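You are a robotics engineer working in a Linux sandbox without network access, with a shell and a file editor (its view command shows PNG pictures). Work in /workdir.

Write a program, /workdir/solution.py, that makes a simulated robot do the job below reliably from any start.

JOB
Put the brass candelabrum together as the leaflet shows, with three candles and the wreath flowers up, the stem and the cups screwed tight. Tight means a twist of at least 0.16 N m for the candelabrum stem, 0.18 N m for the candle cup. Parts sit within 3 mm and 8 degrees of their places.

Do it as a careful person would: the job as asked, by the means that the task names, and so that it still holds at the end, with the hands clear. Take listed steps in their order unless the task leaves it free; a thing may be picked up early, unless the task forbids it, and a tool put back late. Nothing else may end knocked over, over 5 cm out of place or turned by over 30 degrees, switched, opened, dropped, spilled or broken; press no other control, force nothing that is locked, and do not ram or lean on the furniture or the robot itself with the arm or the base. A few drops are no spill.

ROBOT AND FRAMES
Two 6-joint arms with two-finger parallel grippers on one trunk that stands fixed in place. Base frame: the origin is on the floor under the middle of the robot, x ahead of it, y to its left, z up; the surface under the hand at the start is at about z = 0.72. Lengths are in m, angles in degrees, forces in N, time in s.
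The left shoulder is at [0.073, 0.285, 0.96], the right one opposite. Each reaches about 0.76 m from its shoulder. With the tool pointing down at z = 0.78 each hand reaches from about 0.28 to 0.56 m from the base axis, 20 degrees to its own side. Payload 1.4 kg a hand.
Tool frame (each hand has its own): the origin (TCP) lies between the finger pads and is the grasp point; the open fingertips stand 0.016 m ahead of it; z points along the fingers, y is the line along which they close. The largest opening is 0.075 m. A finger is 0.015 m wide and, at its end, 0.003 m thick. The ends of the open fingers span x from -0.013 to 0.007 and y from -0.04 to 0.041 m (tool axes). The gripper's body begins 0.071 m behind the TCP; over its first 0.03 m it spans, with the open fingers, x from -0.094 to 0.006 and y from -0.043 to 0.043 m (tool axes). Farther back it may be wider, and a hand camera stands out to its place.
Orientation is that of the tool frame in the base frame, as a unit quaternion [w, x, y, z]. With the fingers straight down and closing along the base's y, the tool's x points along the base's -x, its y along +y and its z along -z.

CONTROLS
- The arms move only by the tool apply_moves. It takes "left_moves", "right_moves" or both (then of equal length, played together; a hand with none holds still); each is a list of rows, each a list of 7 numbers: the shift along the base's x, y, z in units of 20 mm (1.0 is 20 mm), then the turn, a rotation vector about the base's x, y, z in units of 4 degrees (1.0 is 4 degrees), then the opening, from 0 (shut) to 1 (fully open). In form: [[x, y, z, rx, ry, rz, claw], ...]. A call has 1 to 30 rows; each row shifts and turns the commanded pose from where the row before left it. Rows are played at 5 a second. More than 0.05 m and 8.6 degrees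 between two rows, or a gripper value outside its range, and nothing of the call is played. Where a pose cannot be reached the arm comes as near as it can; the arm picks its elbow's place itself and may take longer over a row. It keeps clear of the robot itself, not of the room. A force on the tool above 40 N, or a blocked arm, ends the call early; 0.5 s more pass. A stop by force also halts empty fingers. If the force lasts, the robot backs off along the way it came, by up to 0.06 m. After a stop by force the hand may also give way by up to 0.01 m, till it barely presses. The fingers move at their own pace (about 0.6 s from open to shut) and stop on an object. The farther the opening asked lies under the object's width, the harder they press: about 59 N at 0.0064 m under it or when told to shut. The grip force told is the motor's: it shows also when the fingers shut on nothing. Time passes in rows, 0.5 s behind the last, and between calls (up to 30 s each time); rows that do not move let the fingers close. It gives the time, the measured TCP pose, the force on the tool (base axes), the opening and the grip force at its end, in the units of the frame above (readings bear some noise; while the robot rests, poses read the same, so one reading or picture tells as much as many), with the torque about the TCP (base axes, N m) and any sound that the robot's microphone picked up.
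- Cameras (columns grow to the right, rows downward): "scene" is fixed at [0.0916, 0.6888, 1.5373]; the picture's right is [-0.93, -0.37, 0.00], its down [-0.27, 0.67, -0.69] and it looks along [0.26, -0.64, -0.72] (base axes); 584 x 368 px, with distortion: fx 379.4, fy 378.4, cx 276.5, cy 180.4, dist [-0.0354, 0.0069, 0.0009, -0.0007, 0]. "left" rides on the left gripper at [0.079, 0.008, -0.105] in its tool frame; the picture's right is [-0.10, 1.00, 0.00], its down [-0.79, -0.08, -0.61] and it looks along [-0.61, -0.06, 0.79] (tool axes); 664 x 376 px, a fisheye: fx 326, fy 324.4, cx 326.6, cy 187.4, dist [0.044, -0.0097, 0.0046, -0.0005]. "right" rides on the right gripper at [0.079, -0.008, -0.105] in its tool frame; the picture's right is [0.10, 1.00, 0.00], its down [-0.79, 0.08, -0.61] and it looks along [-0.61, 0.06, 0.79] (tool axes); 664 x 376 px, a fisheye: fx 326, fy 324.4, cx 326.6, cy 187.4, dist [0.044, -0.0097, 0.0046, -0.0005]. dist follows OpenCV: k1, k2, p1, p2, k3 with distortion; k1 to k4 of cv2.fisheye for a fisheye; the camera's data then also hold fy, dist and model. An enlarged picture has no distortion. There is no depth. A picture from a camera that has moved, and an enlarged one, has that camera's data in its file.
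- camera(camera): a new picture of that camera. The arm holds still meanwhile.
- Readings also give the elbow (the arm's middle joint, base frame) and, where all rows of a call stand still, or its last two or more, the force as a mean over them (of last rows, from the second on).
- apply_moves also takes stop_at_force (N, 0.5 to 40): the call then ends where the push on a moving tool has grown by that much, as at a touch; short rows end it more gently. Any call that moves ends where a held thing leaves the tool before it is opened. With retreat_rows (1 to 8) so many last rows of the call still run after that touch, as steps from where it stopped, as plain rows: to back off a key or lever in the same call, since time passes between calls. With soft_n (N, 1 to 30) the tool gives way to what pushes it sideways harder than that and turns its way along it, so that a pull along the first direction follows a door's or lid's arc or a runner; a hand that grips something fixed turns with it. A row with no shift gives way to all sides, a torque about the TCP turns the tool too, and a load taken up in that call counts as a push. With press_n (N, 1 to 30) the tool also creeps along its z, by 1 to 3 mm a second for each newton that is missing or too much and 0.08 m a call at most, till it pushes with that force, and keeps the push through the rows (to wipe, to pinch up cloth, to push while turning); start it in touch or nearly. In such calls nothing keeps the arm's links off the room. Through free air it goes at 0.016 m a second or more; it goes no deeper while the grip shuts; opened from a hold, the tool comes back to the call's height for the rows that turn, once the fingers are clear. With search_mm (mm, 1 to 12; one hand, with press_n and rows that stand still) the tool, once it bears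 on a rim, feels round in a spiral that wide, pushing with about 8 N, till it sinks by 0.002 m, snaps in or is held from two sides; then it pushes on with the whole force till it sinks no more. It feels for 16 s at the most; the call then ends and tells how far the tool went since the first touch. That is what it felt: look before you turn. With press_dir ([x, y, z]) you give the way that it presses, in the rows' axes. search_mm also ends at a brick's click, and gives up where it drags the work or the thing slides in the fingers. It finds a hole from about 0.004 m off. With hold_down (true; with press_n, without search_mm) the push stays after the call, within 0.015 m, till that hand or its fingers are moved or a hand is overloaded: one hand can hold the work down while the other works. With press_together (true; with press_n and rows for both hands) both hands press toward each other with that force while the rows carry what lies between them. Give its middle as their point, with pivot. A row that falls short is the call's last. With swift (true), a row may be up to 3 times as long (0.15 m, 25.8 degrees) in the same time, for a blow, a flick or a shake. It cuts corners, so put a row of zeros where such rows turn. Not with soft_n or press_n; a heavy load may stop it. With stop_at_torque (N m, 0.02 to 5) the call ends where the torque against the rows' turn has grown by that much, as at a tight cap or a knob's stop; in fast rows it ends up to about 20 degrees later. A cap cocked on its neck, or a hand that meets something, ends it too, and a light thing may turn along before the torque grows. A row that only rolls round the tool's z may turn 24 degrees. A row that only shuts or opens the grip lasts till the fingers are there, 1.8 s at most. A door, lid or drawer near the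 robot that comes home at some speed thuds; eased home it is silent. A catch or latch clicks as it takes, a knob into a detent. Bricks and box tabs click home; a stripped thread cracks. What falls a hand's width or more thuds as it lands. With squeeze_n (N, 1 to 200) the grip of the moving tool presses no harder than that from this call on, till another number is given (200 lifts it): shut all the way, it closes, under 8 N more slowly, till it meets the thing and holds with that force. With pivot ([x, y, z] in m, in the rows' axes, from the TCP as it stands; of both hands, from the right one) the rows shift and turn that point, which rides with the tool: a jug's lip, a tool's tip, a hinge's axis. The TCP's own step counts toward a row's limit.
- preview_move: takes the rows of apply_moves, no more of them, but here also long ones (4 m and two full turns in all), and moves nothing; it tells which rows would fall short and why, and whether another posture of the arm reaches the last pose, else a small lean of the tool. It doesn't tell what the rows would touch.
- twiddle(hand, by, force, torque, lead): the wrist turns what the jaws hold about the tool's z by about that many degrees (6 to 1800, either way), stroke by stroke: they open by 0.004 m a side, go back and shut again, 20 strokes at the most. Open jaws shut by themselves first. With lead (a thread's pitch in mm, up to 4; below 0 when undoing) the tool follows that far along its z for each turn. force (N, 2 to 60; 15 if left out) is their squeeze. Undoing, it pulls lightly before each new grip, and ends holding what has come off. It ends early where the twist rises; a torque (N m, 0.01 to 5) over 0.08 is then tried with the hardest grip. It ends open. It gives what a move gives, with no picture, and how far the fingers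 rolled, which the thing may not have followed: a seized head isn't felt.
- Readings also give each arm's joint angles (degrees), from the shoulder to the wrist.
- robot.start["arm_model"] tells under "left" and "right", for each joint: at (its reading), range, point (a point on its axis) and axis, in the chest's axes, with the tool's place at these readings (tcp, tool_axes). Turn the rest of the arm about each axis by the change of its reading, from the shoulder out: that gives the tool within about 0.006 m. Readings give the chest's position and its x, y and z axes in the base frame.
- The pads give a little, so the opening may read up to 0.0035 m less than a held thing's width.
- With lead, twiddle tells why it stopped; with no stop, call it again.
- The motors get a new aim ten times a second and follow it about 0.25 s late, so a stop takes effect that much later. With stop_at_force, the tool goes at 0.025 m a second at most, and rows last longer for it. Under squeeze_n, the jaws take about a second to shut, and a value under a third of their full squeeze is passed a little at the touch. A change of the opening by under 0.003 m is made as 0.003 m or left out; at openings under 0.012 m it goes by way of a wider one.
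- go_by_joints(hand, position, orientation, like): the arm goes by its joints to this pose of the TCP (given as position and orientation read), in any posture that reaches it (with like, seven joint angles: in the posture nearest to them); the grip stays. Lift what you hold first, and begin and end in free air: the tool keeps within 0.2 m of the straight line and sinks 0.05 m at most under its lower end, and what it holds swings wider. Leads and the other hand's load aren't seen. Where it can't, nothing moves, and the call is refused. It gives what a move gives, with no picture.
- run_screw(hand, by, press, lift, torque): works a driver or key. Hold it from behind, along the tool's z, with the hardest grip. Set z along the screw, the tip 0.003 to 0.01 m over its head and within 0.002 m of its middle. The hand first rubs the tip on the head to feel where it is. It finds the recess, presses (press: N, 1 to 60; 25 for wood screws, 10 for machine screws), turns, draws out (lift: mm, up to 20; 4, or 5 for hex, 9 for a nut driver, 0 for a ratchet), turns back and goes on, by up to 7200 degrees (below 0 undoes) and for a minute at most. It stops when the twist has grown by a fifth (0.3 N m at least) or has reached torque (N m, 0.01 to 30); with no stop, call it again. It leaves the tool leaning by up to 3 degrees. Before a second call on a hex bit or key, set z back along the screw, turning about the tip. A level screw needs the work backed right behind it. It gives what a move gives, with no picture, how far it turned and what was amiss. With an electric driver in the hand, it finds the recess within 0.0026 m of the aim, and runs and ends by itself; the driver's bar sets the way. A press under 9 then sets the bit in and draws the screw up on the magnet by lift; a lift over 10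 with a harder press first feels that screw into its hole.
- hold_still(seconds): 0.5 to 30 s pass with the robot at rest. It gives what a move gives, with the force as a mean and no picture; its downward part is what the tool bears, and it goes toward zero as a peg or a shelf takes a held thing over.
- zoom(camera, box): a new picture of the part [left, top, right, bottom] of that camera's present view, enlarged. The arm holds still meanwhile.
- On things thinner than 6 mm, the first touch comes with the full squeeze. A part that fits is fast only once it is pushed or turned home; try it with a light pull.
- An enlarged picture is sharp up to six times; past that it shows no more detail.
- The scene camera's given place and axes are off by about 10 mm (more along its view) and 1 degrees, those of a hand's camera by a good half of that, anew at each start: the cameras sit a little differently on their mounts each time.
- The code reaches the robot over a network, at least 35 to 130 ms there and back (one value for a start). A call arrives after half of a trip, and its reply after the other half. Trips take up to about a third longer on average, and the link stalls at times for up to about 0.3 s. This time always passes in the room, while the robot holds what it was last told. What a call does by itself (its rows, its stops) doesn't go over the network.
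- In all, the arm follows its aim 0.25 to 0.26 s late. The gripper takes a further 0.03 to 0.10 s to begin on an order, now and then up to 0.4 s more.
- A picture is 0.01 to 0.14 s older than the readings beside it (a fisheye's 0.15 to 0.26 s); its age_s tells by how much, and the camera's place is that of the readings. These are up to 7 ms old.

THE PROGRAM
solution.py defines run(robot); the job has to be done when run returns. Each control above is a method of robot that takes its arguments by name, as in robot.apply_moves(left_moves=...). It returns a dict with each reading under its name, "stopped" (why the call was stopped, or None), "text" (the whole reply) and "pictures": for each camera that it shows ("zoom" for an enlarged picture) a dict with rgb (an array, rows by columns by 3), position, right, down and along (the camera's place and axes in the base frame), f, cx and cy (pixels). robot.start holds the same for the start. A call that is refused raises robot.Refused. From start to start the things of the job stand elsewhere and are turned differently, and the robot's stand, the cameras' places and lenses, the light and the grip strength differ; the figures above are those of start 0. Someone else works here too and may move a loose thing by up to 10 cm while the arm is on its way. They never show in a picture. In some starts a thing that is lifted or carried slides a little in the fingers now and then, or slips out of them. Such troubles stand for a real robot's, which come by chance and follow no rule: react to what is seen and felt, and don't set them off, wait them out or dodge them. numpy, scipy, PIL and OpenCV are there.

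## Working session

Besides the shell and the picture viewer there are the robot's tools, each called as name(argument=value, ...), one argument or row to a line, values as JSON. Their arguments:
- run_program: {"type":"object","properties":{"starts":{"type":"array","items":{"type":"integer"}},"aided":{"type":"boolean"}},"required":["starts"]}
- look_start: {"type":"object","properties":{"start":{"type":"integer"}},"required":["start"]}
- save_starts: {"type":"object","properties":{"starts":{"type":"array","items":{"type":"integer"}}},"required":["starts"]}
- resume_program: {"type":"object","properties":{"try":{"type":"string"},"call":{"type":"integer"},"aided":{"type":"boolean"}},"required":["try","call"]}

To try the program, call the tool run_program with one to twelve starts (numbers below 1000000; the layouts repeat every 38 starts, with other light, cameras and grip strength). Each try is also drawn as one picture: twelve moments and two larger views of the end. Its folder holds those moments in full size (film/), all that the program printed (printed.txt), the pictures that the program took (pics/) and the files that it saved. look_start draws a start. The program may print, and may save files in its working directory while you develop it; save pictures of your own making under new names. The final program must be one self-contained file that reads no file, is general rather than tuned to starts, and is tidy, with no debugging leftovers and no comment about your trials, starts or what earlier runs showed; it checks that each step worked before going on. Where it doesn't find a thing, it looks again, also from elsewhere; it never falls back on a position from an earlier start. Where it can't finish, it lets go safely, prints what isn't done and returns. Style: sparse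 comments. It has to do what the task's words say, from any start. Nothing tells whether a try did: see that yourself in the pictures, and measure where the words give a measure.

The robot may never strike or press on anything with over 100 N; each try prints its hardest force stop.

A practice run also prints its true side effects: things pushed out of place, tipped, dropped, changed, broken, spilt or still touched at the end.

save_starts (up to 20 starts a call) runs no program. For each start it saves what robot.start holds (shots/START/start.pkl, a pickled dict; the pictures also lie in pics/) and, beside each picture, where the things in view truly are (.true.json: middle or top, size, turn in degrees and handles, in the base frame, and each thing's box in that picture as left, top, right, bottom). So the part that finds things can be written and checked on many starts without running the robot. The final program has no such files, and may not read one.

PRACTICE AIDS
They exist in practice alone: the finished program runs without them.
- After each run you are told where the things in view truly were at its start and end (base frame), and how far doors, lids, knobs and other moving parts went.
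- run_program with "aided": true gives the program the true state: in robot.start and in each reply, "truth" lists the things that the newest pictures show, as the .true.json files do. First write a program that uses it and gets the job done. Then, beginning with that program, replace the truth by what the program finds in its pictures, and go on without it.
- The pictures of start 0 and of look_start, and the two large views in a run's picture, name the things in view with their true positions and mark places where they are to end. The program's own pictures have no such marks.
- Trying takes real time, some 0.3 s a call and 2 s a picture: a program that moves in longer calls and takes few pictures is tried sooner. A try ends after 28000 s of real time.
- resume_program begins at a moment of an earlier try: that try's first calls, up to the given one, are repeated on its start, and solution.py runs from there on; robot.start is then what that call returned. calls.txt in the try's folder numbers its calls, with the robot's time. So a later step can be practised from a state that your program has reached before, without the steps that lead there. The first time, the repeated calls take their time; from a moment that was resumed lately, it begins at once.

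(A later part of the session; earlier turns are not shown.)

```bash
cd /workdir && cat src/c_parts.py
```

```text
# ---------------------------------------------------------------- shapes

def ring(centre, axis, radius, n):
    a = np.arange(n) * 2 * np.pi / n
    return np.asarray(centre, float) + radius * heading(a) @ swing(Z, axis).T


def lathe(profile, at=(0, 0, 0), n=48):
    """Convex pieces of a turned shape; the profile lists (radius, height) in mm."""
    rings = [ring(at + z * Z, Z, r, n) * MM for r, z in profile]
    return [np.vstack(pair) for pair in zip(rings, rings[1:])]


def tube(path, radius):
    path = np.array(path, float)
    return [np.vstack([ring(end, b - a, radius, 16) for end in (a, b)]) * MM for a, b in zip(path, path[1:])]


def torus(radius, wide, high, n=20):
    section = heading(np.arange(12) * np.pi / 6) @ [wide * X, high * Z, Y] + [radius, 0, high]
    cuts = [section @ turn(Z * k * 2 * np.pi / n).T * MM for k in range(n + 1)]
    return [np.vstack(pair) for pair in zip(cuts, cuts[1:])]


def block(*spans):
    return np.array(list(itertools.product(*spans)), float) * MM


SPAN = 88 * MM
BRANCH = [(12, 11), (23, 11), (28.5, 8.8), (32, 3), (39, -26), (43, -32.5), (51, -35.6), (79, -37.5), (85.5, -35), (88, -28), (88, -19)]
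SHAPES = {
    "foot": lathe([(61.5, 0), (62, 1), (62, 3), (59, 4.5), (34, 7), (32, 11), (18, 17.5), (12, 22), (13, 24)], n=96)
    + lathe([(3.8, 24), (3.8, 34.5), (3.1, 36)]),
    "stem": lathe([(13, 0), (13, 5), (8, 12), (9, 19), (14.5, 28), (14.5, 43.5), (7.5, 60), (7.5, 65), (13, 69.5), (13, 73)])
    + lathe([(3.7, 73), (3.7, 102.5), (3.1, 104.5)]),
    "cup": lathe([(10, 0), (10, 8), (13.5, 13), (13.5, 33), (14.8, 36)]),
    "pan": lathe([(12, 0), (22, 2), (25, 5), (26.7, 11)]),
    "candle": lathe([(11, 0), (11, 94), (9.5, 102), (2, 109)]),
    "wreath": torus(47, 12, 10.5),
    "cross": lathe([(11, 0), (13, 3), (13, 17), (11, 20)]) + [
        piece for s in (1, -1) for piece in tube([(s * x, 0, z) for x, z in BRANCH], 4.5)
        + lathe([(5, -19), (11.7, -9.5), (11.7, -4)], s * SPAN / MM * X)
        + lathe([(3.8, -4), (3.8, 6), (3.1, 8)], s * SPAN / MM * X)],
}


class Part:
    """A part; p is the middle of its underside and the third column of rot its axis."""

    def __init__(self, kind, p, rot=np.eye(3), shape=None):
        self.kind, self.p, self.rot, self.shape = kind, np.array(p, float), rot, shape or SHAPES[kind]

    @property
    def axis(self):
        return self.rot[:, 2]

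    @property
    def height(self):
        return self.shape[-1][:, 2].max() if self.kind != "cross" else 0.02

    def at(self, height):
        return self.p + self.axis * height

    def pieces(self):
        return [self.p + piece @ self.rot.T for piece in self.shape]

    @property
    def middle(self):
        return self.at(self.height / 2)

    def copy(self):
        return Part(self.kind, self.p, self.rot, self.shape)

    def within(self, p, rot):
        """The part as seen from a frame."""
        return Part(self.kind, (self.p - p) @ rot, rot.T @ self.rot)

    def place(self, local, p, rot):
        self.p, self.rot = p + rot @ local.p, rot @ local.rot


def finger_pieces(gap):
    """Convex pieces of both fingers in the tool's frame."""
    levels = [(14, -4, 3), (-15, -25, 7), (-38, -47, 16), (-52, -95, 22), (-70, -95, 26)]
    rims = [block((back, 8.5), (0, thick), (z,)) for z, back, thick in levels]
    return [(np.vstack(pair) + Y * gap / 2) * [1, s, 1] for s in (1, -1) for pair in zip(rims, rims[1:])]


PALM = [block((-97, 8.5), (-46, 46), (-102, -70)), block((-100, -12), (-32, 32), (-200, -102)),
        block((-12, 80), (-16, 16), (-136, -121))]
CAMERA_BODY = np.array([[x, y, z] for x, z in [(69, -122), (89, -100), (123, -130), (101, -150)] for y in (-24, 24)]) * MM


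def hand_pieces(p, rot, gap, own=False):
    return [p + piece @ rot.T for piece in finger_pieces(gap) + (PALM[:1] if own else PALM + [CAMERA_BODY])]


def blocked(eye, points, pieces, margin):
    """Which points are hidden from the eye behind convex pieces grown by the margin."""
    out = np.zeros(len(points), bool)
    for piece in pieces:
        planes = ConvexHull(piece).equations
        here = planes[:, :3] @ eye + planes[:, 3] - margin
        slope = (points - eye) @ planes[:, :3].T
        t = -here / np.where(np.abs(slope) < 1e-12, 1e-12, slope)
        out |= np.maximum(np.where(slope < 0, t, 0).max(1), 0) < np.minimum(np.where(slope >= 0, t, 1).min(1), 1)
    return out


# ---------------------------------------------------------------- fitting outlines

def balanced(view):
    """The picture with the tablecloth's colour cast taken out."""
    if not hasattr(view, "_balanced"):
        image = cv2.GaussianBlur(view.rgb.astype(np.float32), (0, 0), 0.7)
        small = image[::4, ::4].reshape(-1, 3)
        pale = small[(small[:, 2] > 0.62 * small[:, 0]) & (small[:, 2] > 0.5 * np.percentile(small[:, 2], 97))]
        white = np.median(pale / (pale[:, 1:2] + 1), axis=0) if len(pale) > 300 else np.array([1.06, 1, 0.92])
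        view._balanced = image / (white / white[1]).astype(np.float32)
    return view._balanced


def yellowness(colour):
    return (colour[..., 1] - colour[..., 2]) / (colour[..., 1] + 25)


def paint(mask, pixels, value=1):
    hull = cv2.convexHull(np.clip(pixels, -9000, 9000).astype(np.float32))
    cv2.fillConvexPoly(mask, np.round(hull * 16).astype(np.int32), value, cv2.LINE_8, 4)


def outline(view, pieces, others=(), pitch=4.0):
    """Points on the outline of convex pieces: their places, pixels and outward normals."""
    mask = np.zeros(view.size[::-1], np.uint8)
    points, normals = [np.zeros((0, 3))], [np.zeros((0, 2))]
    for piece in others:
        if ((piece - view.p) @ view.rot[:, 2]).min() > 0.03:
            paint(mask, view.project(piece))
    for piece in pieces:
        if ((piece - view.p) @ view.rot[:, 2]).min() < 0.03:
            continue
        pixels = view.project(piece)
        paint(mask, pixels)
        order = cv2.convexHull(pixels.astype(np.float32), returnPoints=False).ravel()
        order = np.r_[order, order[0]]
        edges = np.diff(pixels[order], axis=0)
        run = np.r_[0, np.cumsum(norm(edges))]
        at = np.arange(pitch / 2, run[-1], pitch)
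        k = np.searchsorted(run, at, "right") - 1
        points.append(piece[order[k]] + ((at - run[k]) / norm(edges[k]))[:, None] * (piece[order[k + 1]] - piece[order[k]]))
        normals.append(unit(edges[k, ::-1] * [1, -1]))
    points, normals = np.vstack(points), np.vstack(normals)
    pixels = view.project(points)
    keep = view.inside(pixels, 5)
    for out in (2, 4):
        u = np.clip(np.round(pixels + out * normals).astype(int), 0, view.size - 1)
        keep &= mask[u[:, 1], u[:, 0]] == 0
    return points[keep], pixels[keep], normals[keep]


def find_edges(view, pixels, normals, reach):
    """How far along each normal the part's edge lies, and how clear it is."""
    steps = np.arange(-reach - 4, reach + 5)
    colour = sample(balanced(view), pixels[:, None] + steps[:, None] * normals[:, None])
    own = np.clip((yellowness(colour) - 0.04) / 0.4, 0, 1)
    w = 3 if view.k is None else 2
    box = ndimage.uniform_filter1d(own, 3, axis=1)
    inner, outer = np.roll(box, w, 1), np.roll(box, -w, 1)
    slope = norm(np.gradient(colour, axis=1)) / (colour.max(-1) + 60)
    score = (inner - outer + np.minimum(slope * 2.5, 0.6) * (1 - outer))[:, 4:-4]
    rows = np.arange(len(pixels))
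    k = (score * (1 - 0.4 * (steps[4:-4] / reach) ** 2)).argmax(1)
    near = k[:, None] + 4 + np.arange(-2, 3)
    peak = norm(np.gradient(colour, axis=1))[rows[:, None], near] ** 3 + 1e-6
    return (steps[near] * peak).sum(1) / peak.sum(1), np.clip((score[rows, k] - 0.15) / 0.45, 0, 1)


def fit(parts, views, spreads, others=(), search=0.006, rounds=9, loose=None):
    """Moves the parts until their outlines match the views.

    A spread holds how far a part may shift and turn along the base's axes (6 values, or a covariance). Each
    view may also be off a little. Returns per part the share of its outline that matched and its covariance.
    """
    n, m = len(parts), len(views)
    prior = linalg.block_diag(*[np.linalg.inv(s) if np.ndim(s) == 2 else np.diag(np.array(s, float) ** -2) for s in spreads],
                              *[np.diag(np.repeat([k, 3 * k], 3) ** -2.0) for k in loose or [5e-4] * m])
    x = np.zeros(6 * (n + m))
    homes = [(k.p, k.rot) for k in (*parts, *views)]
    pivots = [part.middle for part in parts] + [v.p for v in views]
    fixed = [piece for other in others for piece in other.pieces()]
    for it in range(rounds):
        rows, matched, total = [], np.zeros(n), np.zeros(n)
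        pieces = [part.pieces() for part in parts]
        for (i, part), (j, v) in itertools.product(enumerate(parts), enumerate(views)):
            rest = fixed + [piece for k in range(n) if k != i for piece in pieces[k]]
            points, pixels, normals = outline(v, pieces[i], rest, 4.0 if v.k is None else 2.5)
            seen = ~blocked(v.p, points, v.hands, 0.0012)
            points, pixels, normals = points[seen], pixels[seen], normals[seen]
            if len(points) < 6:
                continue
            per_metre = v.f[0] / norm(points.mean(0) - v.p)
            reach = int(np.clip(search * 0.62 ** it * per_metre, 3, 60))
            shift, clear = find_edges(v, pixels, normals, reach)
            pull = np.stack([((v.project(points + 1e-4 * e) - pixels) * normals).sum(1) / 1e-4 for e in np.eye(3)], 1)
            jac = np.zeros((len(points), len(x)))
            for k, sign in ((i, 1), (n + j, -1)):
                jac[:, 6 * k:6 * k + 6] = sign * np.c_[pull, np.cross(points - pivots[k] - x[6 * k:6 * k + 3], pull)]
            noise = 0.5 + per_metre * 1e-4
            rows.append(np.c_[jac, shift, clear, np.full((len(points), 2), [noise, reach])])
            matched[i] += ((np.abs(shift) < 1.6 * noise) & (clear > 0.15)).sum()
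            total[i] += len(points)
        if not rows:
            return [(0.0, np.eye(6))] * n
        rows = np.vstack(rows)
        jac, (shift, clear, noise, reach) = rows[:, :-4], rows[:, -4:].T
        step = np.zeros(len(x))
        for scale in (0.6, 0.3, 0.15):
            weight = clear / (1 + ((shift - jac @ step) / np.maximum(noise, scale * reach)) ** 2) / (noise * 2.5) ** 2
            information = jac.T * weight @ jac + prior
            step = np.linalg.solve(information, jac.T @ (weight * shift) - prior @ x)
        x += step
        for k, thing in enumerate((*parts, *views)):
            spin = turn(x[6 * k + 3:6 * k + 6])
            thing.p, thing.rot = pivots[k] + x[6 * k:6 * k + 3] + spin @ (homes[k][0] - pivots[k]), spin @ homes[k][1]
    for v, (p, rot) in zip(views, homes[n:]):
        v.fitted, v.p, v.rot = (v.p, v.rot), p, rot
    covariance = np.linalg.inv(information)
    return [(matched[i] / max(total[i], 25), covariance[6 * i:6 * i + 6, 6 * i:6 * i + 6]) for i in range(n)]


FLOWERS = ring(Z * 0.0205, Z, 0.0515, 10)


def flowers_in(view, wreath):
    """The bright patches that stand alone on the wreath, as points at the flowers' height."""
    steps = np.arange(-0.072, 0.072, 0.0005)
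    plane = wreath.at(FLOWERS[0, 2]) + np.stack(np.meshgrid(steps, steps), -1) @ wreath.rot[:, :2].T
    pixels = view.project(plane)
    red, green, _ = np.moveaxis(sample(balanced(view), pixels), -1, 0)
    bright = (red > 0.97 * green) & (green > 0.38 * np.percentile(balanced(view)[::8, ::8, 1], 80)) | ~view.inside(pixels, 2)
    labels, count = ndimage.label(ndimage.binary_opening(ndimage.binary_closing(bright, iterations=2, border_value=1), iterations=2))
    patches = [plane[labels == k] for k in range(1, count + 1)]
    found = np.reshape([p.mean(0) for p in patches if 160 < len(p) < 700 and norm(p - p.mean(0)).max() < 0.01], (-1, 3))
    return found[np.abs(norm(found - wreath.at(FLOWERS[0, 2])) - 0.0515) < 0.011]


def fit_flowers(wreath, views, spread):
    """Moves the wreath until its flowers match the views; returns how many did."""
    found = [flowers_in(v, wreath) for v in views]
    eyes, found = np.repeat([v.p for v in views], [len(f) for f in found], 0), np.vstack(found)
    if len(found) < 3:
        return 0
    local = (found - wreath.p) @ wreath.rot
    rot = wreath.rot @ turn(Z * np.angle(np.exp(10j * np.arctan2(local[:, 1], local[:, 0])).sum()) / 10)
    flowers = FLOWERS[norm(wreath.p + FLOWERS @ rot.T - found[:, None]).argmin(1)] @ rot.T

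    def misses(x):
        return np.cross(wreath.p + x[:3] + flowers @ turn(x[3:]).T - eyes, unit(found - eyes)) / 0.0008

    x = optimize.least_squares(lambda x: np.r_[misses(x).ravel(), x / np.r_[spread[:5], 1]], np.zeros(6), loss="soft_l1", x_scale=1e-3).x
    matched = (norm(misses(x)) < 3).sum()
    if matched >= 3:
        wreath.p, wreath.rot = wreath.p + x[:3], turn(x[3:]) @ rot
    return matched
```

```bash
cd /workdir && cat src/d_plan.py
```

```text
# ---------------------------------------------------------------- keeping clear

Solid = collections.namedtuple("Solid", "centre rot half round")


def box(centre, half, rot=np.eye(3)):
    return Solid(np.array(centre, float), rot, np.array(half, float), False)


def drum(a, b, radius):
    return Solid((a + b) / 2, swing(Z, (b - a) * np.sign((b - a)[2] + 1e-9)), np.array([radius, radius, norm(b - a) / 2]), True)


BULK = {
    "foot": [(62, 0, 6), (34, 6, 12), (28, 12, 15), (22, 15, 18), (16, 18, 24), (4, 24, 36)],
    "stem": [(14.5, 0, 50), (13, 50, 75), (4, 75, 104)],
    "cup": [(11, 0, 9), (14.8, 9, 36)],
    "pan": [(26.7, 0, 11)],
    "candle": [(11, 0, 109), (2, 109, 117)],
    "wreath": [(60, 0, 21)],
    "cross": [(13, 0, 20)],
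}
FRAME = [box((0, 0, 0.84), (0.165, 0.432, 0.055)), drum(np.array([-0.04, 0, 0.89]), np.array([-0.04, 0, 1.7]), 0.05)]


def solids_of(part):
    solids = [drum(part.at(a * MM), part.at(b * MM), r * MM) for r, a, b in BULK[part.kind]]
    if part.kind == "wreath":
        solids = [drum(p, p + 0.021 * part.axis, 0.016) for p in ring(part.p, part.axis, 0.046, 14)]
    if part.kind == "cross":
        solids += [box(part.at(0.003), np.array([40, 7, 13]) * MM, part.rot), box(part.at(-0.026), np.array([93, 7, 16]) * MM, part.rot)]
        for end in (part.p + s * SPAN * part.rot[:, 0] for s in (1, -1)):
            solids += [drum(end + a * MM * part.axis, end + b * MM * part.axis, r * MM) for r, a, b in [(12, -19, -4), (4, -4, 8)]]
    return solids


def distance(points, solids, cap=0.03):
    """From each point to the nearest solid, up to the cap."""
    flat = points.reshape(-1, 3)
    out = np.full(len(flat), cap)
    columns = np.ascontiguousarray(flat.T, np.float32)
    low, high = columns.min(1), columns.max(1)
    for s in solids:
        reach = np.abs(s.rot) @ s.half + cap
        if (s.centre - reach > high).any() or (s.centre + reach < low).any():
            continue
        near = np.flatnonzero(np.abs(columns[1] - np.float32(s.centre[1])) < reach[1])
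        for k in (0, 2):
            near = near[np.abs(columns[k, near] - s.centre[k]) < reach[k]]
        d = np.abs((flat[near] - s.centre) @ s.rot)
        d = np.c_[np.hypot(d[:, 0], d[:, 1]), d[:, 2]] - s.half[1:] if s.round else d - s.half
        out[near] = np.minimum(out[near], norm(np.maximum(d, 0)) + np.minimum(d.max(1), 0))
    return out.reshape(points.shape[:-1])


def finger_skin():
    depth, back, thick = np.array([(-70, -95, 26), (-52, -95, 22), (-47, -66, 19), (-38, -47, 16), (-15, -25, 7), (0, -14, 5), (15, -4, 3)]).T
    points = []
    for z in (15, 7, -1, -10, -20, -30, -39, -47, -52, -68):
        x0 = np.interp(z, depth, back)
        xs = np.linspace(x0, 8, int((8 - x0) / (8 - z / 6)) + 2)
        points += [(x, y, z, 1 + (15 - z) / 20) for x in xs for y in (0, np.interp(z, depth, thick))]
    return np.array(points) * MM


def palm_skin():
    points = [*CAMERA_BODY, *CAMERA_BODY[::2] * [1, 0, 1]]
    for piece in PALM:
        low, high = piece.min(0), piece.max(0)
        grid = np.array(list(itertools.product(*[np.linspace(a, b, int((b - a) / 0.03) + 2) for a, b in zip(low, high)])))
        points += list(grid[(np.isclose(grid, low) | np.isclose(grid, high)).any(1)])
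    return np.c_[points, np.full(len(points), 0.006)]


FINGER_SKIN, PALM_SKIN = finger_skin(), palm_skin()


def hand_skin(gap, held=None):
    """Points on the hand, and on a part given in the tool's frame, each with the room it needs."""
    finger = FINGER_SKIN + [0, gap / 2, 0, 0]
    skin = [finger, finger * [1, -1, 1, 1], PALM_SKIN]
    if held is not None:
        points = np.vstack([np.linspace(*np.split(piece, 2), 9).reshape(-1, 3) for piece in held.pieces()])
        points = points[np.unique(np.round(points / 0.012), axis=0, return_index=True)[1]]
        skin.append(np.c_[points, np.zeros(len(points))])
    return np.vstack(skin)


def links(arm, q):
    """Middle points along the arm's links, and their radii."""
    p, rot, points, axes = arm.chain.frames(q)
    wrist = p - rot @ [0.044, 0, 0.1663]
    fore = points[..., 3, :] - points[..., 2, :]
    knee = points[..., 2, :] + 0.2 * fore + 0.05 * unit(np.cross(fore, axes[..., 2, :]))
    return np.stack([points[..., 1, :], points[..., 2, :], knee, points[..., 3, :], wrist], -2), [0.05, 0.05, 0.046, 0.044]


def arm_solids(arm, q=None, grown=0.008):
    q = arm.q if q is None else q
    p, rot = arm.chain.pose(q)
    joints, radii = links(arm, q)
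    solids = [drum(a - r * 0.7 * unit(b - a), b + r * 0.7 * unit(b - a), r + grown) for a, b, r in zip(joints, joints[1:], radii)]
    for piece in finger_pieces(arm.gap) + PALM + [CAMERA_BODY]:
        solids.append(box(p + rot @ (piece.min(0) + piece.max(0)) / 2, np.ptp(piece, axis=0) / 2 + grown, rot))
    return solids


def clearance(arm, q, solids, skin, table=True):
    """How much room each posture leaves between the arm and the solids; the fingertips may ignore the table."""
    q = np.asarray(q)

    def spread(posture):
        p, rot = arm.chain.pose(posture)
        return p[..., None, :] + skin[:, :3] @ np.swapaxes(rot, -1, -2)

    points = spread(q)
    room = np.minimum(distance(points, solids), points[..., 2] - TABLE + (0 if table else skin[:, 3] < 0.0025))
    if points[..., 0].min() < 0.22:
        room = np.minimum(room, distance(spread(q - arm.zero), FRAME))
    joints, _ = links(arm, q)
    beads = np.concatenate([np.linspace(joints[..., k, :], joints[..., k + 1, :], n, axis=-2) for k, n in [(1, 2), (2, 7), (3, 3)]], -2)
    return np.minimum((room - skin[:, 3]).min(-1), np.minimum(distance(beads, [*solids, *FRAME], 0.08), beads[..., 2] - TABLE).min(-1) - 0.05)


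def strain(q, room):
    """How awkward postures are."""
    return 0.3 * norm((q - EASY) * [0.5, 0.5, 0.7, 0.5, 0.9, 0.6]) + np.clip(1 - room / (14 * DEG), 0, 2) ** 2


EASY = np.array([15, 25, 95, 55, 90, 0]) * DEG


def route(arm, goal, solids, skin, room=0.018):
    """Waypoints to a posture that keep clear of the solids, or None."""
    rng = np.random.default_rng(0)
    ends = np.array([arm.q, goal])
    least = np.minimum(clearance(arm, ends, solids, skin) - 0.002, room)
    p, rot = arm.chain.pose(ends)
    shifts = np.r_[[Z * h for h in (0.04, 0.09, 0.16, 0.24)], rng.normal([-0.04, 0, 0.1], 0.06, (16, 3))]
    lifted, reach = arm.solve(p[:, None] + shifts, np.broadcast_to(rot[:, None], (2, len(shifts), 3, 3)))
    between = ends[0] + rng.random((40, 1)) * (ends[1] - ends[0]) + rng.normal([0, -0.35, -0.1, 0, 0, 0], 0.3, (40, 6))
    spare = np.vstack([lifted[reach > 2 * DEG], np.clip(between, LOW + 5 * DEG, HIGH - 5 * DEG), PARK])
    nodes = np.vstack([ends, spare[clearance(arm, spare, solids, skin) > room]])
    at = arm.chain.pose(nodes)[0]
    cost = norm(at[:, None] - at) + 0.1 * norm(nodes[:, None] - nodes) + 0.05
    checked = set()
    for _ in range(150):
        length, before = sparse.csgraph.dijkstra(np.where(np.isinf(cost), 0, cost), indices=0, return_predecessors=True)
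        if np.isinf(length[1]):
            break
        chain = [1]
        while chain[-1]:
            chain.append(before[chain[-1]])
        for i, j in set(zip(chain, chain[1:])) - checked:
            path = np.linspace(nodes[i], nodes[j], int(cost[i, j] / 0.018) + 2)
            away = norm(arm.chain.pose(path)[0][:, None] - p)
            if (clearance(arm, path, solids, skin) < np.minimum((least + 0.25 * away).min(1), room)).any():
                cost[i, j] = cost[j, i] = np.inf
                break
            checked.add((i, j))
        else:
            return nodes[chain[-2::-1]]
    return route(arm, goal, solids, skin, room / 2) if room > 0.006 else None


def viewpoints(arm, target, solids, skin, bearings, elevations, far=(0.17, 0.3), n=2500):
    """Postures from which the hand's camera sees the target, with the directions it looks in."""
    rng = np.random.default_rng(1)
    bearing, elevation, away = rng.uniform(*bearings, n), rng.uniform(*elevations, n), rng.uniform(*far, n)
    along = heading(bearing) * np.cos(elevation)[:, None] - Z * np.sin(elevation)[:, None]
    own = unit(np.c_[rng.uniform(-0.3, 0.3, n), rng.uniform(-0.38, -0.24, n), np.ones(n)])
    rot = turn(along * rng.uniform(-np.pi, np.pi, (n, 1))) @ swing(own, along) @ arm.eye_rot.T
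    q, room = arm.solve(target - along * away[:, None] - rot @ arm.eye, rot)
    cost = strain(q, room) + 4 * away
    k = np.flatnonzero(room > 3 * DEG)
    k = k[np.argsort(cost[k])[:250]]
    if len(k):
        k = k[clearance(arm, q[k], solids, skin) > 0.016]
    return q[k], along[k], cost[k]


def in_sight(eyes, points, solids):
    """The share of the points that each eye sees past the solids."""
    toward = eyes[:, None] - points
    beads = points[:, None] + toward[:, :, None] * np.linspace(0.05, 0.9, 24)[:, None] ** 1.3
    return (distance(beads, solids, 0.004).min(-1) > 0.001).mean(1)


def rate(arm, p, rot, solids, skin, extra=0.0, rise=0.04, most=240):
    """The cost of each tool pose that is to be reached from above: infinite where it can't be."""
    q, room = arm.solve(p + np.linspace(0, rise, int(rise / 0.045) + 2)[:, None, None] * Z, rot)
    room = room.min(0)
    first = np.where(room > 2 * DEG, strain(q[0], room) + extra, np.inf)
    order = np.argsort(first)[:np.isfinite(first).sum()]
    cost = np.full(len(p), np.inf)
    for start in range(0, len(order), most):
        k = order[start:start + most]
        k = k[clearance(arm, q[0, k], solids, skin) > -0.001]
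        if len(k):
            free = np.minimum(clearance(arm, q[0, k], solids, skin, table=False), clearance(arm, q[1:, k], solids, skin).min(0))
            cost[k] = np.where(free > -0.001, first[k] + 0.7 * np.clip(1 - free / 0.007, 0, 2) ** 2, np.inf)
        if np.isfinite(cost).sum() > most / 6:
            break
    return cost
```

```bash
cd /workdir && cat src/f_hands.py
```

```text
# ---------------------------------------------------------------- handling

Grip = collections.namedtuple("Grip", "height width force")
GRIPS = {
    "foot": Grip(0.0395, 0.008, 60), "stem": Grip(0.036, 0.029, 60), "wreath": Grip(0.01, 0.02, 8),
    "cross": Grip(0.013, 0.026, 60), "pan": Grip(0.012, 0.053, 20), "cup": Grip(0.021, 0.027, 40),
    "candle": Grip(0.08, 0.022, 18),
}
WREATH_WALL = 0.046
YAWS = np.arange(-180, 180, 10) * DEG
Plan = collections.namedtuple("Plan", "cost arm hold goal")


class Lost(Trouble):
    """A part is not where it was thought to be."""


def lying(yaw):
    along = heading(np.asarray(yaw, float))
    return np.stack([Z + 0 * along, np.cross(along, Z), along], -1)


def opening_for(kind):
    return GRIPS[kind].width + 0.02


def release_for(kind):
    return GRIPS[kind].width + (0.008 if kind == "wreath" else 0.012)


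def grasps(part):
    """Tool poses that grip a part across its axis, and what speaks against each."""
    frame = part.rot
    if part.kind != "cross" and part.axis[2] < 0.98:
        frame = np.c_[unit(Z - part.axis * part.axis[2]), unit(np.cross(part.axis, Z)), part.axis]
    flat = abs(part.axis[2]) < 0.5
    spins = np.array([0, np.pi]) if part.kind == "cross" else YAWS
    spin, tilt = (a.ravel() for a in np.meshgrid(spins, np.arange(-150, 151, 5 if flat or part.kind == "cross" else 10) * DEG))
    rot = frame @ downward(spin, tilt)
    keep = (rot[:, 2, 2] < -np.cos(61 * DEG)) & (np.abs(rot[:, 2, 1]) < np.sin(24 * DEG))
    rot, tilt = rot[keep], tilt[keep]
    p = np.tile(part.at(GRIPS[part.kind].height), (len(rot), 1))
    if part.kind == "wreath":
        p = np.vstack([p + s * WREATH_WALL * rot[:, :, 1] for s in (1, -1)])
        rot, tilt = np.vstack([rot @ turn(X * s * 14 * DEG) for s in (1, -1)]), np.r_[tilt, tilt]
        p = p - 0.007 * rot[:, :, 2]
    tips = hand_skin(opening_for(part.kind))
    lift = np.maximum(TABLE + 0.0005 - p[:, 2] - (rot[:, 2] @ tips[tips[:, 2] > 0, :3].T).min(1), 0)
    against = 2.5 * np.abs(rot[:, 2, 1]) + 30 * lift + (0 if flat else 0.3 * np.abs(tilt))
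    return p + np.outer(lift, Z), rot, np.where(lift < 0.009, against, np.inf)


def tool_for(hold, p, rot):
    """The tool poses that bring a held part to the given poses."""
    tool = rot @ hold.rot.T
    return p - tool @ hold.p, tool


class Hands:
    """Both arms, with what is known of the things around them."""

    def __init__(self, robot):
        self.arms = left, right = Arm(robot, "left"), Arm(robot, "right")
        left.other, right.other = right, left
        self.parts, self.fixtures = [], []

    def solids(self, arm, skip=(), other=None):
        parts = [solid for part in self.parts if part not in (*skip, arm.part) for solid in solids_of(part)]
        return self.fixtures + parts + arm_solids(arm.other, other)

    def travel(self, arm, goal, rest=1):
        if np.abs(goal - arm.q).max() < 2 * DEG:
            return
        stops = route(arm, goal, self.solids(arm), hand_skin(arm.gap, arm.hold))
        if stops is None:
            raise Trouble(f"the {arm.hand} arm finds no clear way")
        pace = 0.6 if arm.part and arm.part.kind == "foot" else 1.0
        path = np.vstack([arm.sweep(b, a, pace) for a, b in zip([arm.q, *stops], stops)])
        stopped = arm.follow(path, rest=rest)
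        if stopped:
            raise Trouble(f"the {arm.hand} arm was stopped: {stopped}")

    def park(self, arm):
        self.travel(arm, PARK, rest=0)

    def watch(self, arm, points, bearings=(-np.pi, np.pi), elevations=(35 * DEG, 75 * DEG), skip=(), prefer=None, far=(0.17, 0.32)):
        """Brings a hand's camera to where it sees the points; returns the direction it looks in, or None."""
        q, along, cost = viewpoints(arm, points.mean(0), self.solids(arm), hand_skin(arm.gap, arm.hold), bearings, elevations, far)
        if not len(q):
            return None
        p, rot = arm.chain.pose(q)
        cost = cost + 3 * (1 - in_sight(p + rot @ arm.eye, points, self.solids(arm, skip))) + 0.05 * norm(q - arm.q)
        for k in np.argsort(cost + (prefer(along) if prefer else 0))[:3]:
            if route(arm, q[k], self.solids(arm), hand_skin(arm.gap, arm.hold)) is not None:
                self.travel(arm, q[k], rest=2)
                return along[k]
        return None

    def plan(self, part, p, rot, extra=0.0, arms=None, rise=0.04):
        """The cheapest way to grip a part and bring it to one of the given poses, or None."""
        plans = []
        for arm in arms or self.arms:
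            tool_p, tool_rot, against = grasps(part)
            skin = hand_skin(opening_for(part.kind))
            cost = rate(arm, tool_p, tool_rot, self.solids(arm, other=PARK), skin, against, most=1000)
            holds = {}
            for k in np.argsort(cost)[:np.isfinite(cost).sum()]:
                hold = part.within(tool_p[k], tool_rot[k])
                holds.setdefault((*np.round(hold.axis * 30), round(hold.p[1] / 0.04)), (cost[k], hold))
            if not holds:
                continue
            holds = list(holds.values())
            tools = [tool_for(hold, p, rot) for _, hold in holds]
            before = np.concatenate([np.broadcast_to(c + extra, len(p)) for c, _ in holds])
            cost = rate(arm, *(np.concatenate(a) for a in zip(*tools)), self.solids(arm, [part], PARK), hand_skin(release_for(part.kind)), before, rise)
            k, j = divmod(cost.argmin(), len(p))
            if np.isfinite(cost.min()):
                plans.append(Plan(cost.min(), arm, holds[k][1], Part(part.kind, p[j], rot[j])))
        return min(plans, key=lambda plan: plan.cost, default=None)

    def pick(self, arm, part, hold):
        grip = GRIPS[part.kind]
        self.park(arm.other)
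        arm.grip(opening_for(part.kind))
        p, rot = tool_for(hold, part.p, part.rot)
        top = max(piece[:, 2].max() for piece in part.pieces())
        for rise in (np.clip(top + 0.026 - p[2], 0.04, 0.07), 0.04):
            q, room = arm.solve(p + Z * rise, rot)
            if room > DEG and clearance(arm, q, self.solids(arm), hand_skin(arm.gap)) > 0.002:
                break
        self.travel(arm, q, rest=2)
        before = part.copy()
        self.refine(part, [arm.zoom(part.middle, SIZES[part.kind] + 0.015)])
        if norm(part.middle - before.middle) > 0.006 or angle(part.axis, before.axis) > 10 * DEG:
            return False
        p, rot = tool_for(hold, part.p, part.rot)
        if arm.move(p, rot, step=0.012, rest=1, free=False):
            raise Trouble(f"the hand met something on its way to the {part.kind}")
        if norm(arm.p - p) > 0.0025:
            arm.move(p, rot, rest=1, free=False)
        log("pick", part.kind, arm.hand, (arm.p - p) * 1e3, "tilt", np.round(angle(hold.axis, -Z) / DEG), hold.p)
        if norm(arm.p - p) < 0.006:
            arm.grip(0, grip.force)
            arm.wait(3)
        log("  gap", arm.gap, arm.grip_force)
        if abs(arm.gap - grip.width) < (0.012 if part.kind == "wreath" else 0.004):
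            seen = part.within(*arm.pose)
            spin = swing(seen.axis, seen.axis * [1, part.kind == "wreath", 1])
            centre = seen.at(grip.height) * [1, 0, 1] + Y * hold.at(grip.height)[1]
            arm.part, arm.hold = part, Part(part.kind, centre - spin @ seen.axis * grip.height, spin @ seen.rot)
        else:
            arm.grip(opening_for(part.kind))
        arm.move(p + Z * 0.04, rot, step=0.01, rest=1)
        if not self.holds(arm):
            raise Lost(f"the {part.kind} did not come along")
        return True

    def holds(self, arm):
        if arm.part and arm.gap < GRIPS[arm.part.kind].width * 0.5:
            arm.part = arm.hold = None
        return arm.part is not None

    def bring(self, arm, goal, rise):
        """Carries the held part to above its goal."""
        q, room = arm.solve(*tool_for(arm.hold, goal.p + Z * rise, goal.rot))
        if room < 0:
            raise Trouble(f"the {arm.hand} arm can't bring the {goal.kind} to its place")
        self.travel(arm, q)
        if not self.holds(arm):
            raise Lost(f"the {goal.kind} slipped out on the way")

    def let_go(self, arm):
        part, arm.part, arm.hold = arm.part, None, None
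        arm.follow(arm.q, free=False)
        arm.grip(max(release_for(part.kind), arm.gap + 0.008))
        self.withdraw(arm)

    def withdraw(self, arm):
        """Takes the open hand away from what is between its fingers."""
        p, rot = arm.pose
        ways = []
        for way in (Z, unit(Z - rot[:, 2]), -rot[:, 2]):
            for far in (0.045, 0.025):
                path = arm.line(p + way * far, rot, 0.012)
                if path is not None:
                    free = np.minimum(clearance(arm, path, self.solids(arm), hand_skin(arm.gap)), 0.012)
                    ways.append((-free.mean() - 0.1 * far, len(ways), path))
        if ways:
            arm.follow(min(ways)[2])

    def set_down(self, arm, goal):
        self.bring(arm, goal, 0.035)
        arm.move(*tool_for(arm.hold, goal.p + Z * 0.006, goal.rot), step=0.01)
        arm.move(*tool_for(arm.hold, goal.p - Z * 0.002, goal.rot), step=0.004, rest=1, free=False)
        part = arm.part
        part.p[2] = goal.p[2]
        self.let_go(arm)
        part.rot = swing(part.axis, part.axis * [1, 1, 0] if abs(goal.axis[2]) < 0.5 else Z) @ part.rot

    def refine(self, part, views):
        """Corrects the pose of a part that is at rest."""
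        trial = part.copy()
        near = [other for other in self.parts if other is not part and norm(other.p - part.p) < 0.2]
        yaw = 0.3 if part.kind == "cross" or part.axis[2] < 0.98 else 1e-3
        (score, _), = fit([trial], views, [[0.01, 0.01, 4e-4, 0.004, 0.004, yaw]], near)
        log("  refine", part.kind, round(score, 2), (trial.middle - part.middle) * 1e3)
        if score < 0.4:
            raise Lost(f"the {part.kind} is not where it was")
        part.p, part.rot = trial.p, trial.rot


SIZES = {"foot": 0.062, "stem": 0.055, "wreath": 0.06, "cross": 0.1, "pan": 0.028, "cup": 0.024, "candle": 0.056}
```

```bash
cd /workdir && cat src/g_job.py
```

```text
# ---------------------------------------------------------------- the job

PITCH = 0.00125
CROSS_HEIGHT = 0.097
STUD_FEET = {0: 0.02, 1: -0.004, -1: -0.004}
ON_STUD = {"pan": 0.0, "cup": 0.002, "candle": 0.014}
SLIDE = {"stem": 0.008, "wreath": 0.006, "cross": 0.0315, "pan": 0.012, "cup": 0.006, "candle": 0.022}
THREAD = {"stem": 0.004, "cup": 0.004}
SHORT = {**THREAD, "wreath": 0.005}
KNOBS = {"stem": (0.076, 0.026), "cup": (0.034, 0.0296)}


class Job(Hands):
    def __init__(self, robot):
        super().__init__(robot)
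        self.foot = None
        self.mounted = {}

    def seat(self, kind, stud=0):
        """Where a part belongs, in the frame of the foot, whose x runs along the cross arm."""
        if kind in ON_STUD:
            return X * SPAN * stud + Z * (CROSS_HEIGHT + STUD_FEET[stud] + ON_STUD[kind])
        return Z * {"stem": 0.024, "wreath": 0.006, "cross": CROSS_HEIGHT}[kind]

    def place_of(self, kind, stud=0):
        return self.foot.p + self.foot.rot @ self.seat(kind, stud)

    def line_up(self):
        for (kind, stud), part in self.mounted.items():
            part.p, part.rot = self.place_of(kind, stud), self.foot.rot

    def built(self):
        """The brass that has been put together, as one part."""
        shape = [piece + self.seat(*key) for key in self.mounted if key[0] != "wreath" for piece in SHAPES[key[0]]]
        return Part("foot", self.foot.p, self.foot.rot, SHAPES["foot"] + shape)

    def measure(self, views, arm):
        """Finds the held part and the candelabrum in a picture of each hand."""
        part = arm.part
        self.foot.p[2], self.foot.rot = TABLE, swing(self.foot.axis, Z) @ self.foot.rot
        built, seen = self.built(), part.copy()
        others = [other for other in self.parts if other not in (part, self.foot, *self.mounted.values()) or other.kind == "wreath" and other is not part]
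        yaw = 0.08 if ("cross", 0) in self.mounted else 1e-3
        tool = linalg.block_diag(arm.rot, arm.rot)
        in_jaws = tool * np.array([3e-3, 3e-4, 3e-3, 0.015, 0.08, 0.015]) ** 2 @ tool.T
        (score, _), (base, _) = fit([seen, built], views, [in_jaws, [0.004, 0.004, 0.002, 0.005, 0.005, yaw]], others,
                                    loose=[1e-5 if v.hand == arm.hand else 2.5e-3 for v in views])
        log("  measure", part.kind, round(score, 2), round(base, 2), (seen.middle - part.middle) @ arm.rot * 1e3, np.round(turn_of(seen.rot @ part.rot.T) @ arm.rot / DEG, 1),
            "base", (built.p - self.foot.p) * 1e3, np.round(turn_of(built.rot @ self.foot.rot.T) / DEG, 1))
        if base < 0.35:
            raise Lost("the candelabrum is not where it was")
        self.foot.p, self.foot.rot = built.p, built.rot
        self.line_up()
        if score > 0.35:
            arm.hold = seen.within(*arm.pose)
            part.place(arm.hold, *arm.pose)
        return seen, score

    def second_view(self, arm, target, radius):
        """Sets the other hand's camera to look across the jaws at a point."""
        points = np.vstack([ring(target + Z * h, Z, 0.016, 4) for h in (-0.012, 0.004)])
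        jaws = arm.rot[:, 1]
        skip = [arm.part, self.foot, *self.mounted.values()]
        self.watch(arm.other, points, elevations=(8 * DEG, 45 * DEG), skip=skip, prefer=lambda along: 2.5 * (1 - np.abs(along @ jaws)) - 2 * along[:, 2])

    def aim_held(self, arm, p, axis=Z):
        part = arm.part
        return tool_for(arm.hold, p, swing(part.axis, axis) @ part.rot)

    def insert(self, arm, kind, stud):
        """Lowers the held part onto its stud or into its cup."""
        part = arm.part
        depth = SLIDE[kind]

        def mouth():
            return self.place_of(kind, stud) + Z * (depth + SHORT.get(kind, 0))

        arm.move(*self.aim_held(arm, mouth() + Z * 0.008), step=0.01, rest=1)
        self.second_view(arm, mouth(), 0)
        if kind == "wreath":
            seen, score = self.measure([keep(hand.zoom(mouth(), 0.075), "insert") for hand in self.arms], arm)
            arm.move(*self.aim_held(arm, mouth() - Z * depth), step=0.002, rest=1, free=False)
            log("  down", (part.p - mouth()) * 1e3, arm.force, depth)
            return
        grid = np.stack(np.meshgrid(*[np.arange(-0.005, 0.0051, 0.0004)] * 2, 0.0), -1)[:, :, 0]
        for attempt in range(30):
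            if attempt % 10 == 0:
                self.measure([keep(hand.zoom(mouth() + Z * part.height / 4, max(SIZES[kind], 0.045) + 0.005), "insert") for hand in self.arms], arm)
                chance = (1 + (norm(grid) / (0.002 + 5e-5 * attempt)) ** 2) ** -3
            aim = mouth() + grid.reshape(-1, 3)[ndimage.gaussian_filter(chance, 2).argmax()]
            arm.move(*self.aim_held(arm, aim + Z * 0.003), step=0.002, rest=1)
            arm.move(*self.aim_held(arm, aim - Z * min(depth + 0.003, 0.007)), step=0.0015, rest=1, free=False)
            log("  peck", (aim - mouth())[:2] * 1e3, (part.p - mouth()) * 1e3, arm.force)
            if part.p[2] < mouth()[2] - 0.003:
                arm.move(*self.aim_held(arm, np.r_[part.p[:2], mouth()[2] - depth]), step=0.002, rest=1, free=False, push=-2 * Z)
                log("  down", (part.p - mouth()) * 1e3, arm.force, depth)
                seen, score = self.measure([keep(hand.zoom(mouth() + Z * part.height / 4, max(SIZES[kind], 0.045) + 0.005), "down") for hand in self.arms], arm)
                log("  seen down", (seen.p - mouth()) * 1e3)
                return
            chance *= 1 - 0.85 * (norm((mouth() + grid - part.p)[..., :2]) < 0.001)
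            arm.move(*self.aim_held(arm, np.r_[part.p[:2], mouth()[2] + 0.007]), step=0.004)
        raise Trouble(f"the {kind} does not go on")

    def goals(self, kind, stud):
        rot = turn(np.outer(YAWS, Z))
        return np.tile(self.place_of(kind, stud) + Z * SHORT.get(kind, 0), (len(rot), 1)), rot

    def spots(self, part, radius):
        """Free places on the table, with how free each is."""
        grid = self.cloth
        room = distance(grid + Z * 0.006, self.fixtures + [s for other in self.parts if other is not part for s in solids_of(other)], radius + 0.04)
        return grid[room > radius], room[room > radius] - radius

    def restage(self, part, p, rot):
        """A plan to lay a part down where it can be gripped so as to bring it to one of the poses."""
        rng = np.random.default_rng(2)
        spots, free = self.spots(part, SIZES[part.kind] + 0.008)
        flat = part.axis[2] < 0.5
        sample_part = Part(part.kind, Z * (TABLE + (part.shape[0][:, :2].max() if False else REST[part.kind] if flat else 0)), lying(0) if flat else np.eye(3))
        tool_p, tool_rot, against = grasps(sample_part)
        found = []
        for arm in self.arms:
            skin, solids = hand_skin(opening_for(part.kind)), self.solids(arm, [part], PARK)
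            usable = [k for k in np.flatnonzero(np.isfinite(against) & (np.abs(tool_rot[:, 2, 1]) < 0.01)) if flat or abs(tool_rot[k, 1, 1] - 1) < 1e-3]
            holds = [sample_part.within(tool_p[k], tool_rot[k]) for k in usable]
            after = np.array([rate(arm, *tool_for(hold, p, rot), solids, skin).min() for hold in holds]) + against[usable]
            for k in np.flatnonzero(np.isfinite(after)):
                pick, yaw = rng.integers(len(spots), size=500), rng.uniform(-np.pi, np.pi, 500)
                rots = turn(np.outer(yaw, Z)) @ sample_part.rot
                places = spots[pick] + (sample_part.p[2] - TABLE) * Z - flat * rots[:, :, 2] * part.height / 2
                extra = after[k] + 0.5 * np.clip(1 - free[pick] / 0.03, 0, 1) ** 2
                cost = rate(arm, *tool_for(holds[k], places, rots), solids, skin + [0, 0, 0, 0.003] * (skin[:, 3:] > 0.0025), extra, most=60)
                found += [(cost[j], places[j], rots[j]) for j in np.flatnonzero(np.isfinite(cost))]
        if not found:
            return None
        cost, places, rots = (np.array(a) for a in zip(*sorted(found, key=lambda f: f[0])[:300]))
        if flat:
            part.rot = lying(np.arctan2(part.axis[1], part.axis[0]))
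        return self.plan(part, places, rots, 1.5 * cost)

    def fetch(self, kind, stud):
        """Picks up a loose part of a kind; returns the arm and the pose it is to be brought to."""
        for _ in range(5):
            p, rot = self.goals(kind, stud)
            loose = [part for part in self.parts if part.kind == kind and part not in self.mounted.values()]
            plans = [(self.plan(part, p, rot, self.extra(kind), rise=self.rise(kind)), part) for part in loose]
            plans = [pair for pair in plans if pair[0]]
            if plans:
                plan, part = min(plans, key=lambda pair: pair[0].cost)
                log("plan", kind, stud, round(plan.cost, 2), plan.arm.hand)
                if self.pick(plan.arm, part, plan.hold):
                    return plan.arm, plan.goal
                continue
            for part in loose:
                plan = self.restage(part, p, rot)
                if plan:
                    log("restage", kind, round(plan.cost, 2), plan.arm.hand, plan.goal.p, plan.goal.axis)
                    if self.pick(plan.arm, part, plan.hold):
                        self.set_down(plan.arm, plan.goal)
                    break
            else:
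                raise Trouble(f"neither hand can bring a {kind} to its place")
        raise Trouble(f"the {kind} could not be picked up")

    def rise(self, kind):
        return 0.135 if kind == "wreath" else 0.02 + SLIDE[kind]

    def extra(self, kind):
        if kind != "cross":
            return 0.0
        ends = [self.place_of("cup") + s * SPAN * heading(YAWS) for s in (1, -1)]
        return sum(np.minimum(*(self.screwing_cost(arm, end) for arm in self.arms)) for end in ends)

    def screwing_cost(self, arm, p):
        """How ill places suit an arm for turning a part from above."""
        rot = downward(YAWS)
        p = (p + Z * 0.035)[:, None] + 0 * rot[:, 0]
        q, room = arm.solve(p, np.broadcast_to(rot, p.shape + (3,)))
        good = (room > 5 * DEG) & (p[..., 0] - 0.125 * np.maximum(np.cos(YAWS), 0.8 * -np.cos(YAWS)) > 0.13)
        return np.clip(3 - good.sum(1) / 6, 0, 3) ** 2 + 3 * norm(p[:, 0, :2] - arm.chain.points[0, :2] - 0) * 0 + 0.5 * (arm.side > 0)

    def screw(self, kind, stud):
        part = self.mounted[kind, stud]
        height, width = KNOBS[kind]
        gap = width + 0.014
        choices = []
        for arm in self.arms:
            p = np.tile(self.place_of(kind, stud) + Z * height, (72, 1))
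            yaws = arm.side * -arm.chain.solve(p[0], downward(0))[0][0] + np.arange(-180, 180, 5) * DEG
            ok = np.isfinite(rate(arm, p, downward(yaws), self.solids(arm, [part], PARK), hand_skin(gap) + [0, 0, 0, 0.003], rise=0.035))
            runs, count = ndimage.label(ok)
            for k in range(1, count + 1):
                span = yaws[runs == k]
                trim = max(np.ptp(span) - 190 * DEG, 0) / 2
                choices.append((np.ptp(span), arm.side, arm, span[-1] - trim, span[0] + trim))
        if not choices or max(choices)[0] < 40 * DEG:
            raise Trouble(f"neither hand can turn the {kind}")
        _, _, arm, first, last = max(choices)
        log("screw", kind, arm.hand, first / DEG, last / DEG)
        self.park(arm.other)
        arm.grip(gap)
        self.travel(arm, arm.solve(self.place_of(kind, stud) + Z * (height + 0.035), downward(first))[0], rest=2)
        turned = 0.0

        def roll(start, end, step, press=0.0, **options):
            yaws = np.linspace(start, end, int(abs(end - start) / step) + 2)[1:]
            lift = THREAD[kind] - np.minimum(turned / (2 * np.pi) * PITCH, THREAD[kind])
            path, _ = arm.solve(np.tile(self.place_of(kind, stud) + Z * (height + lift), (len(yaws), 1)), downward(yaws))
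            stopped = arm.follow(path, push=-press * Z, **options)
            return stopped, end + wrap(np.arctan2(-arm.rot[1, 0], -arm.rot[0, 0]) - end - np.pi / 2 * np.sign(start - end)) + np.pi / 2 * np.sign(start - end)

        arm.move(self.place_of(kind, stud) + Z * (height + THREAD[kind]), downward(first), step=0.012, rest=1)
        while turned < 6 * 2 * np.pi:
            arm.grip(0, 20)
            arm.wait(2)
            stopped, yaw = roll(first, last, 7 * DEG, free=False, stop_at_torque=0.1)
            turned += first - yaw
            log("  stroke", bool(stopped), round(turned / DEG), arm.gap, arm.torque, arm.force, (arm.p - self.place_of(kind, stud) - Z * height) * 1e3)
            if stopped:
                if yaw - last < 38 * DEG:
                    arm.grip(gap)
                    _, yaw = roll(yaw, min(first, last + 70 * DEG), 7 * DEG)
                arm.grip(0, 50)
                press = 2 if stud else 14
                roll(yaw, yaw - DEG, 0.3 * DEG, press, free=False)
                start = yaw
                stopped, yaw = roll(start - DEG, start - 36 * DEG, 1.25 * DEG, press, free=False, stop_at_torque=0.33)
                turned += start - yaw
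                log("  tighten", stopped, round((start - yaw) / DEG), arm.gap, arm.torque, arm.force)
                if stopped:
                    break
                roll(yaw, yaw, DEG, free=False)
            arm.grip(gap)
            roll(yaw, first, 7 * DEG)
        arm.grip(gap)
        self.withdraw(arm)

    def install(self, kind, stud=0):
        arm, goal = self.fetch(kind, stud)
        part = arm.part
        self.bring(arm, goal, self.rise(kind))
        self.insert(arm, kind, stud)
        if kind == "cross":
            self.foot.rot = swing(part.axis, self.foot.axis) @ part.rot
        self.mounted[kind, stud] = part
        self.let_go(arm)
        self.line_up()
        part.p = part.p + Z * THREAD.get(kind, 0)
        keep(arm.other.zoom(part.middle, SIZES[kind] + 0.02), "placed")
        if kind in THREAD:
            self.screw(kind, stud)
        self.line_up()


REST = {"stem": 0.0145, "cup": 0.0142, "candle": 0.011}
STEPS = [("stem", 0), ("wreath", 0), ("cross", 0)] + [(kind, stud) for kind in ON_STUD for stud in (1, -1, 0)]
```

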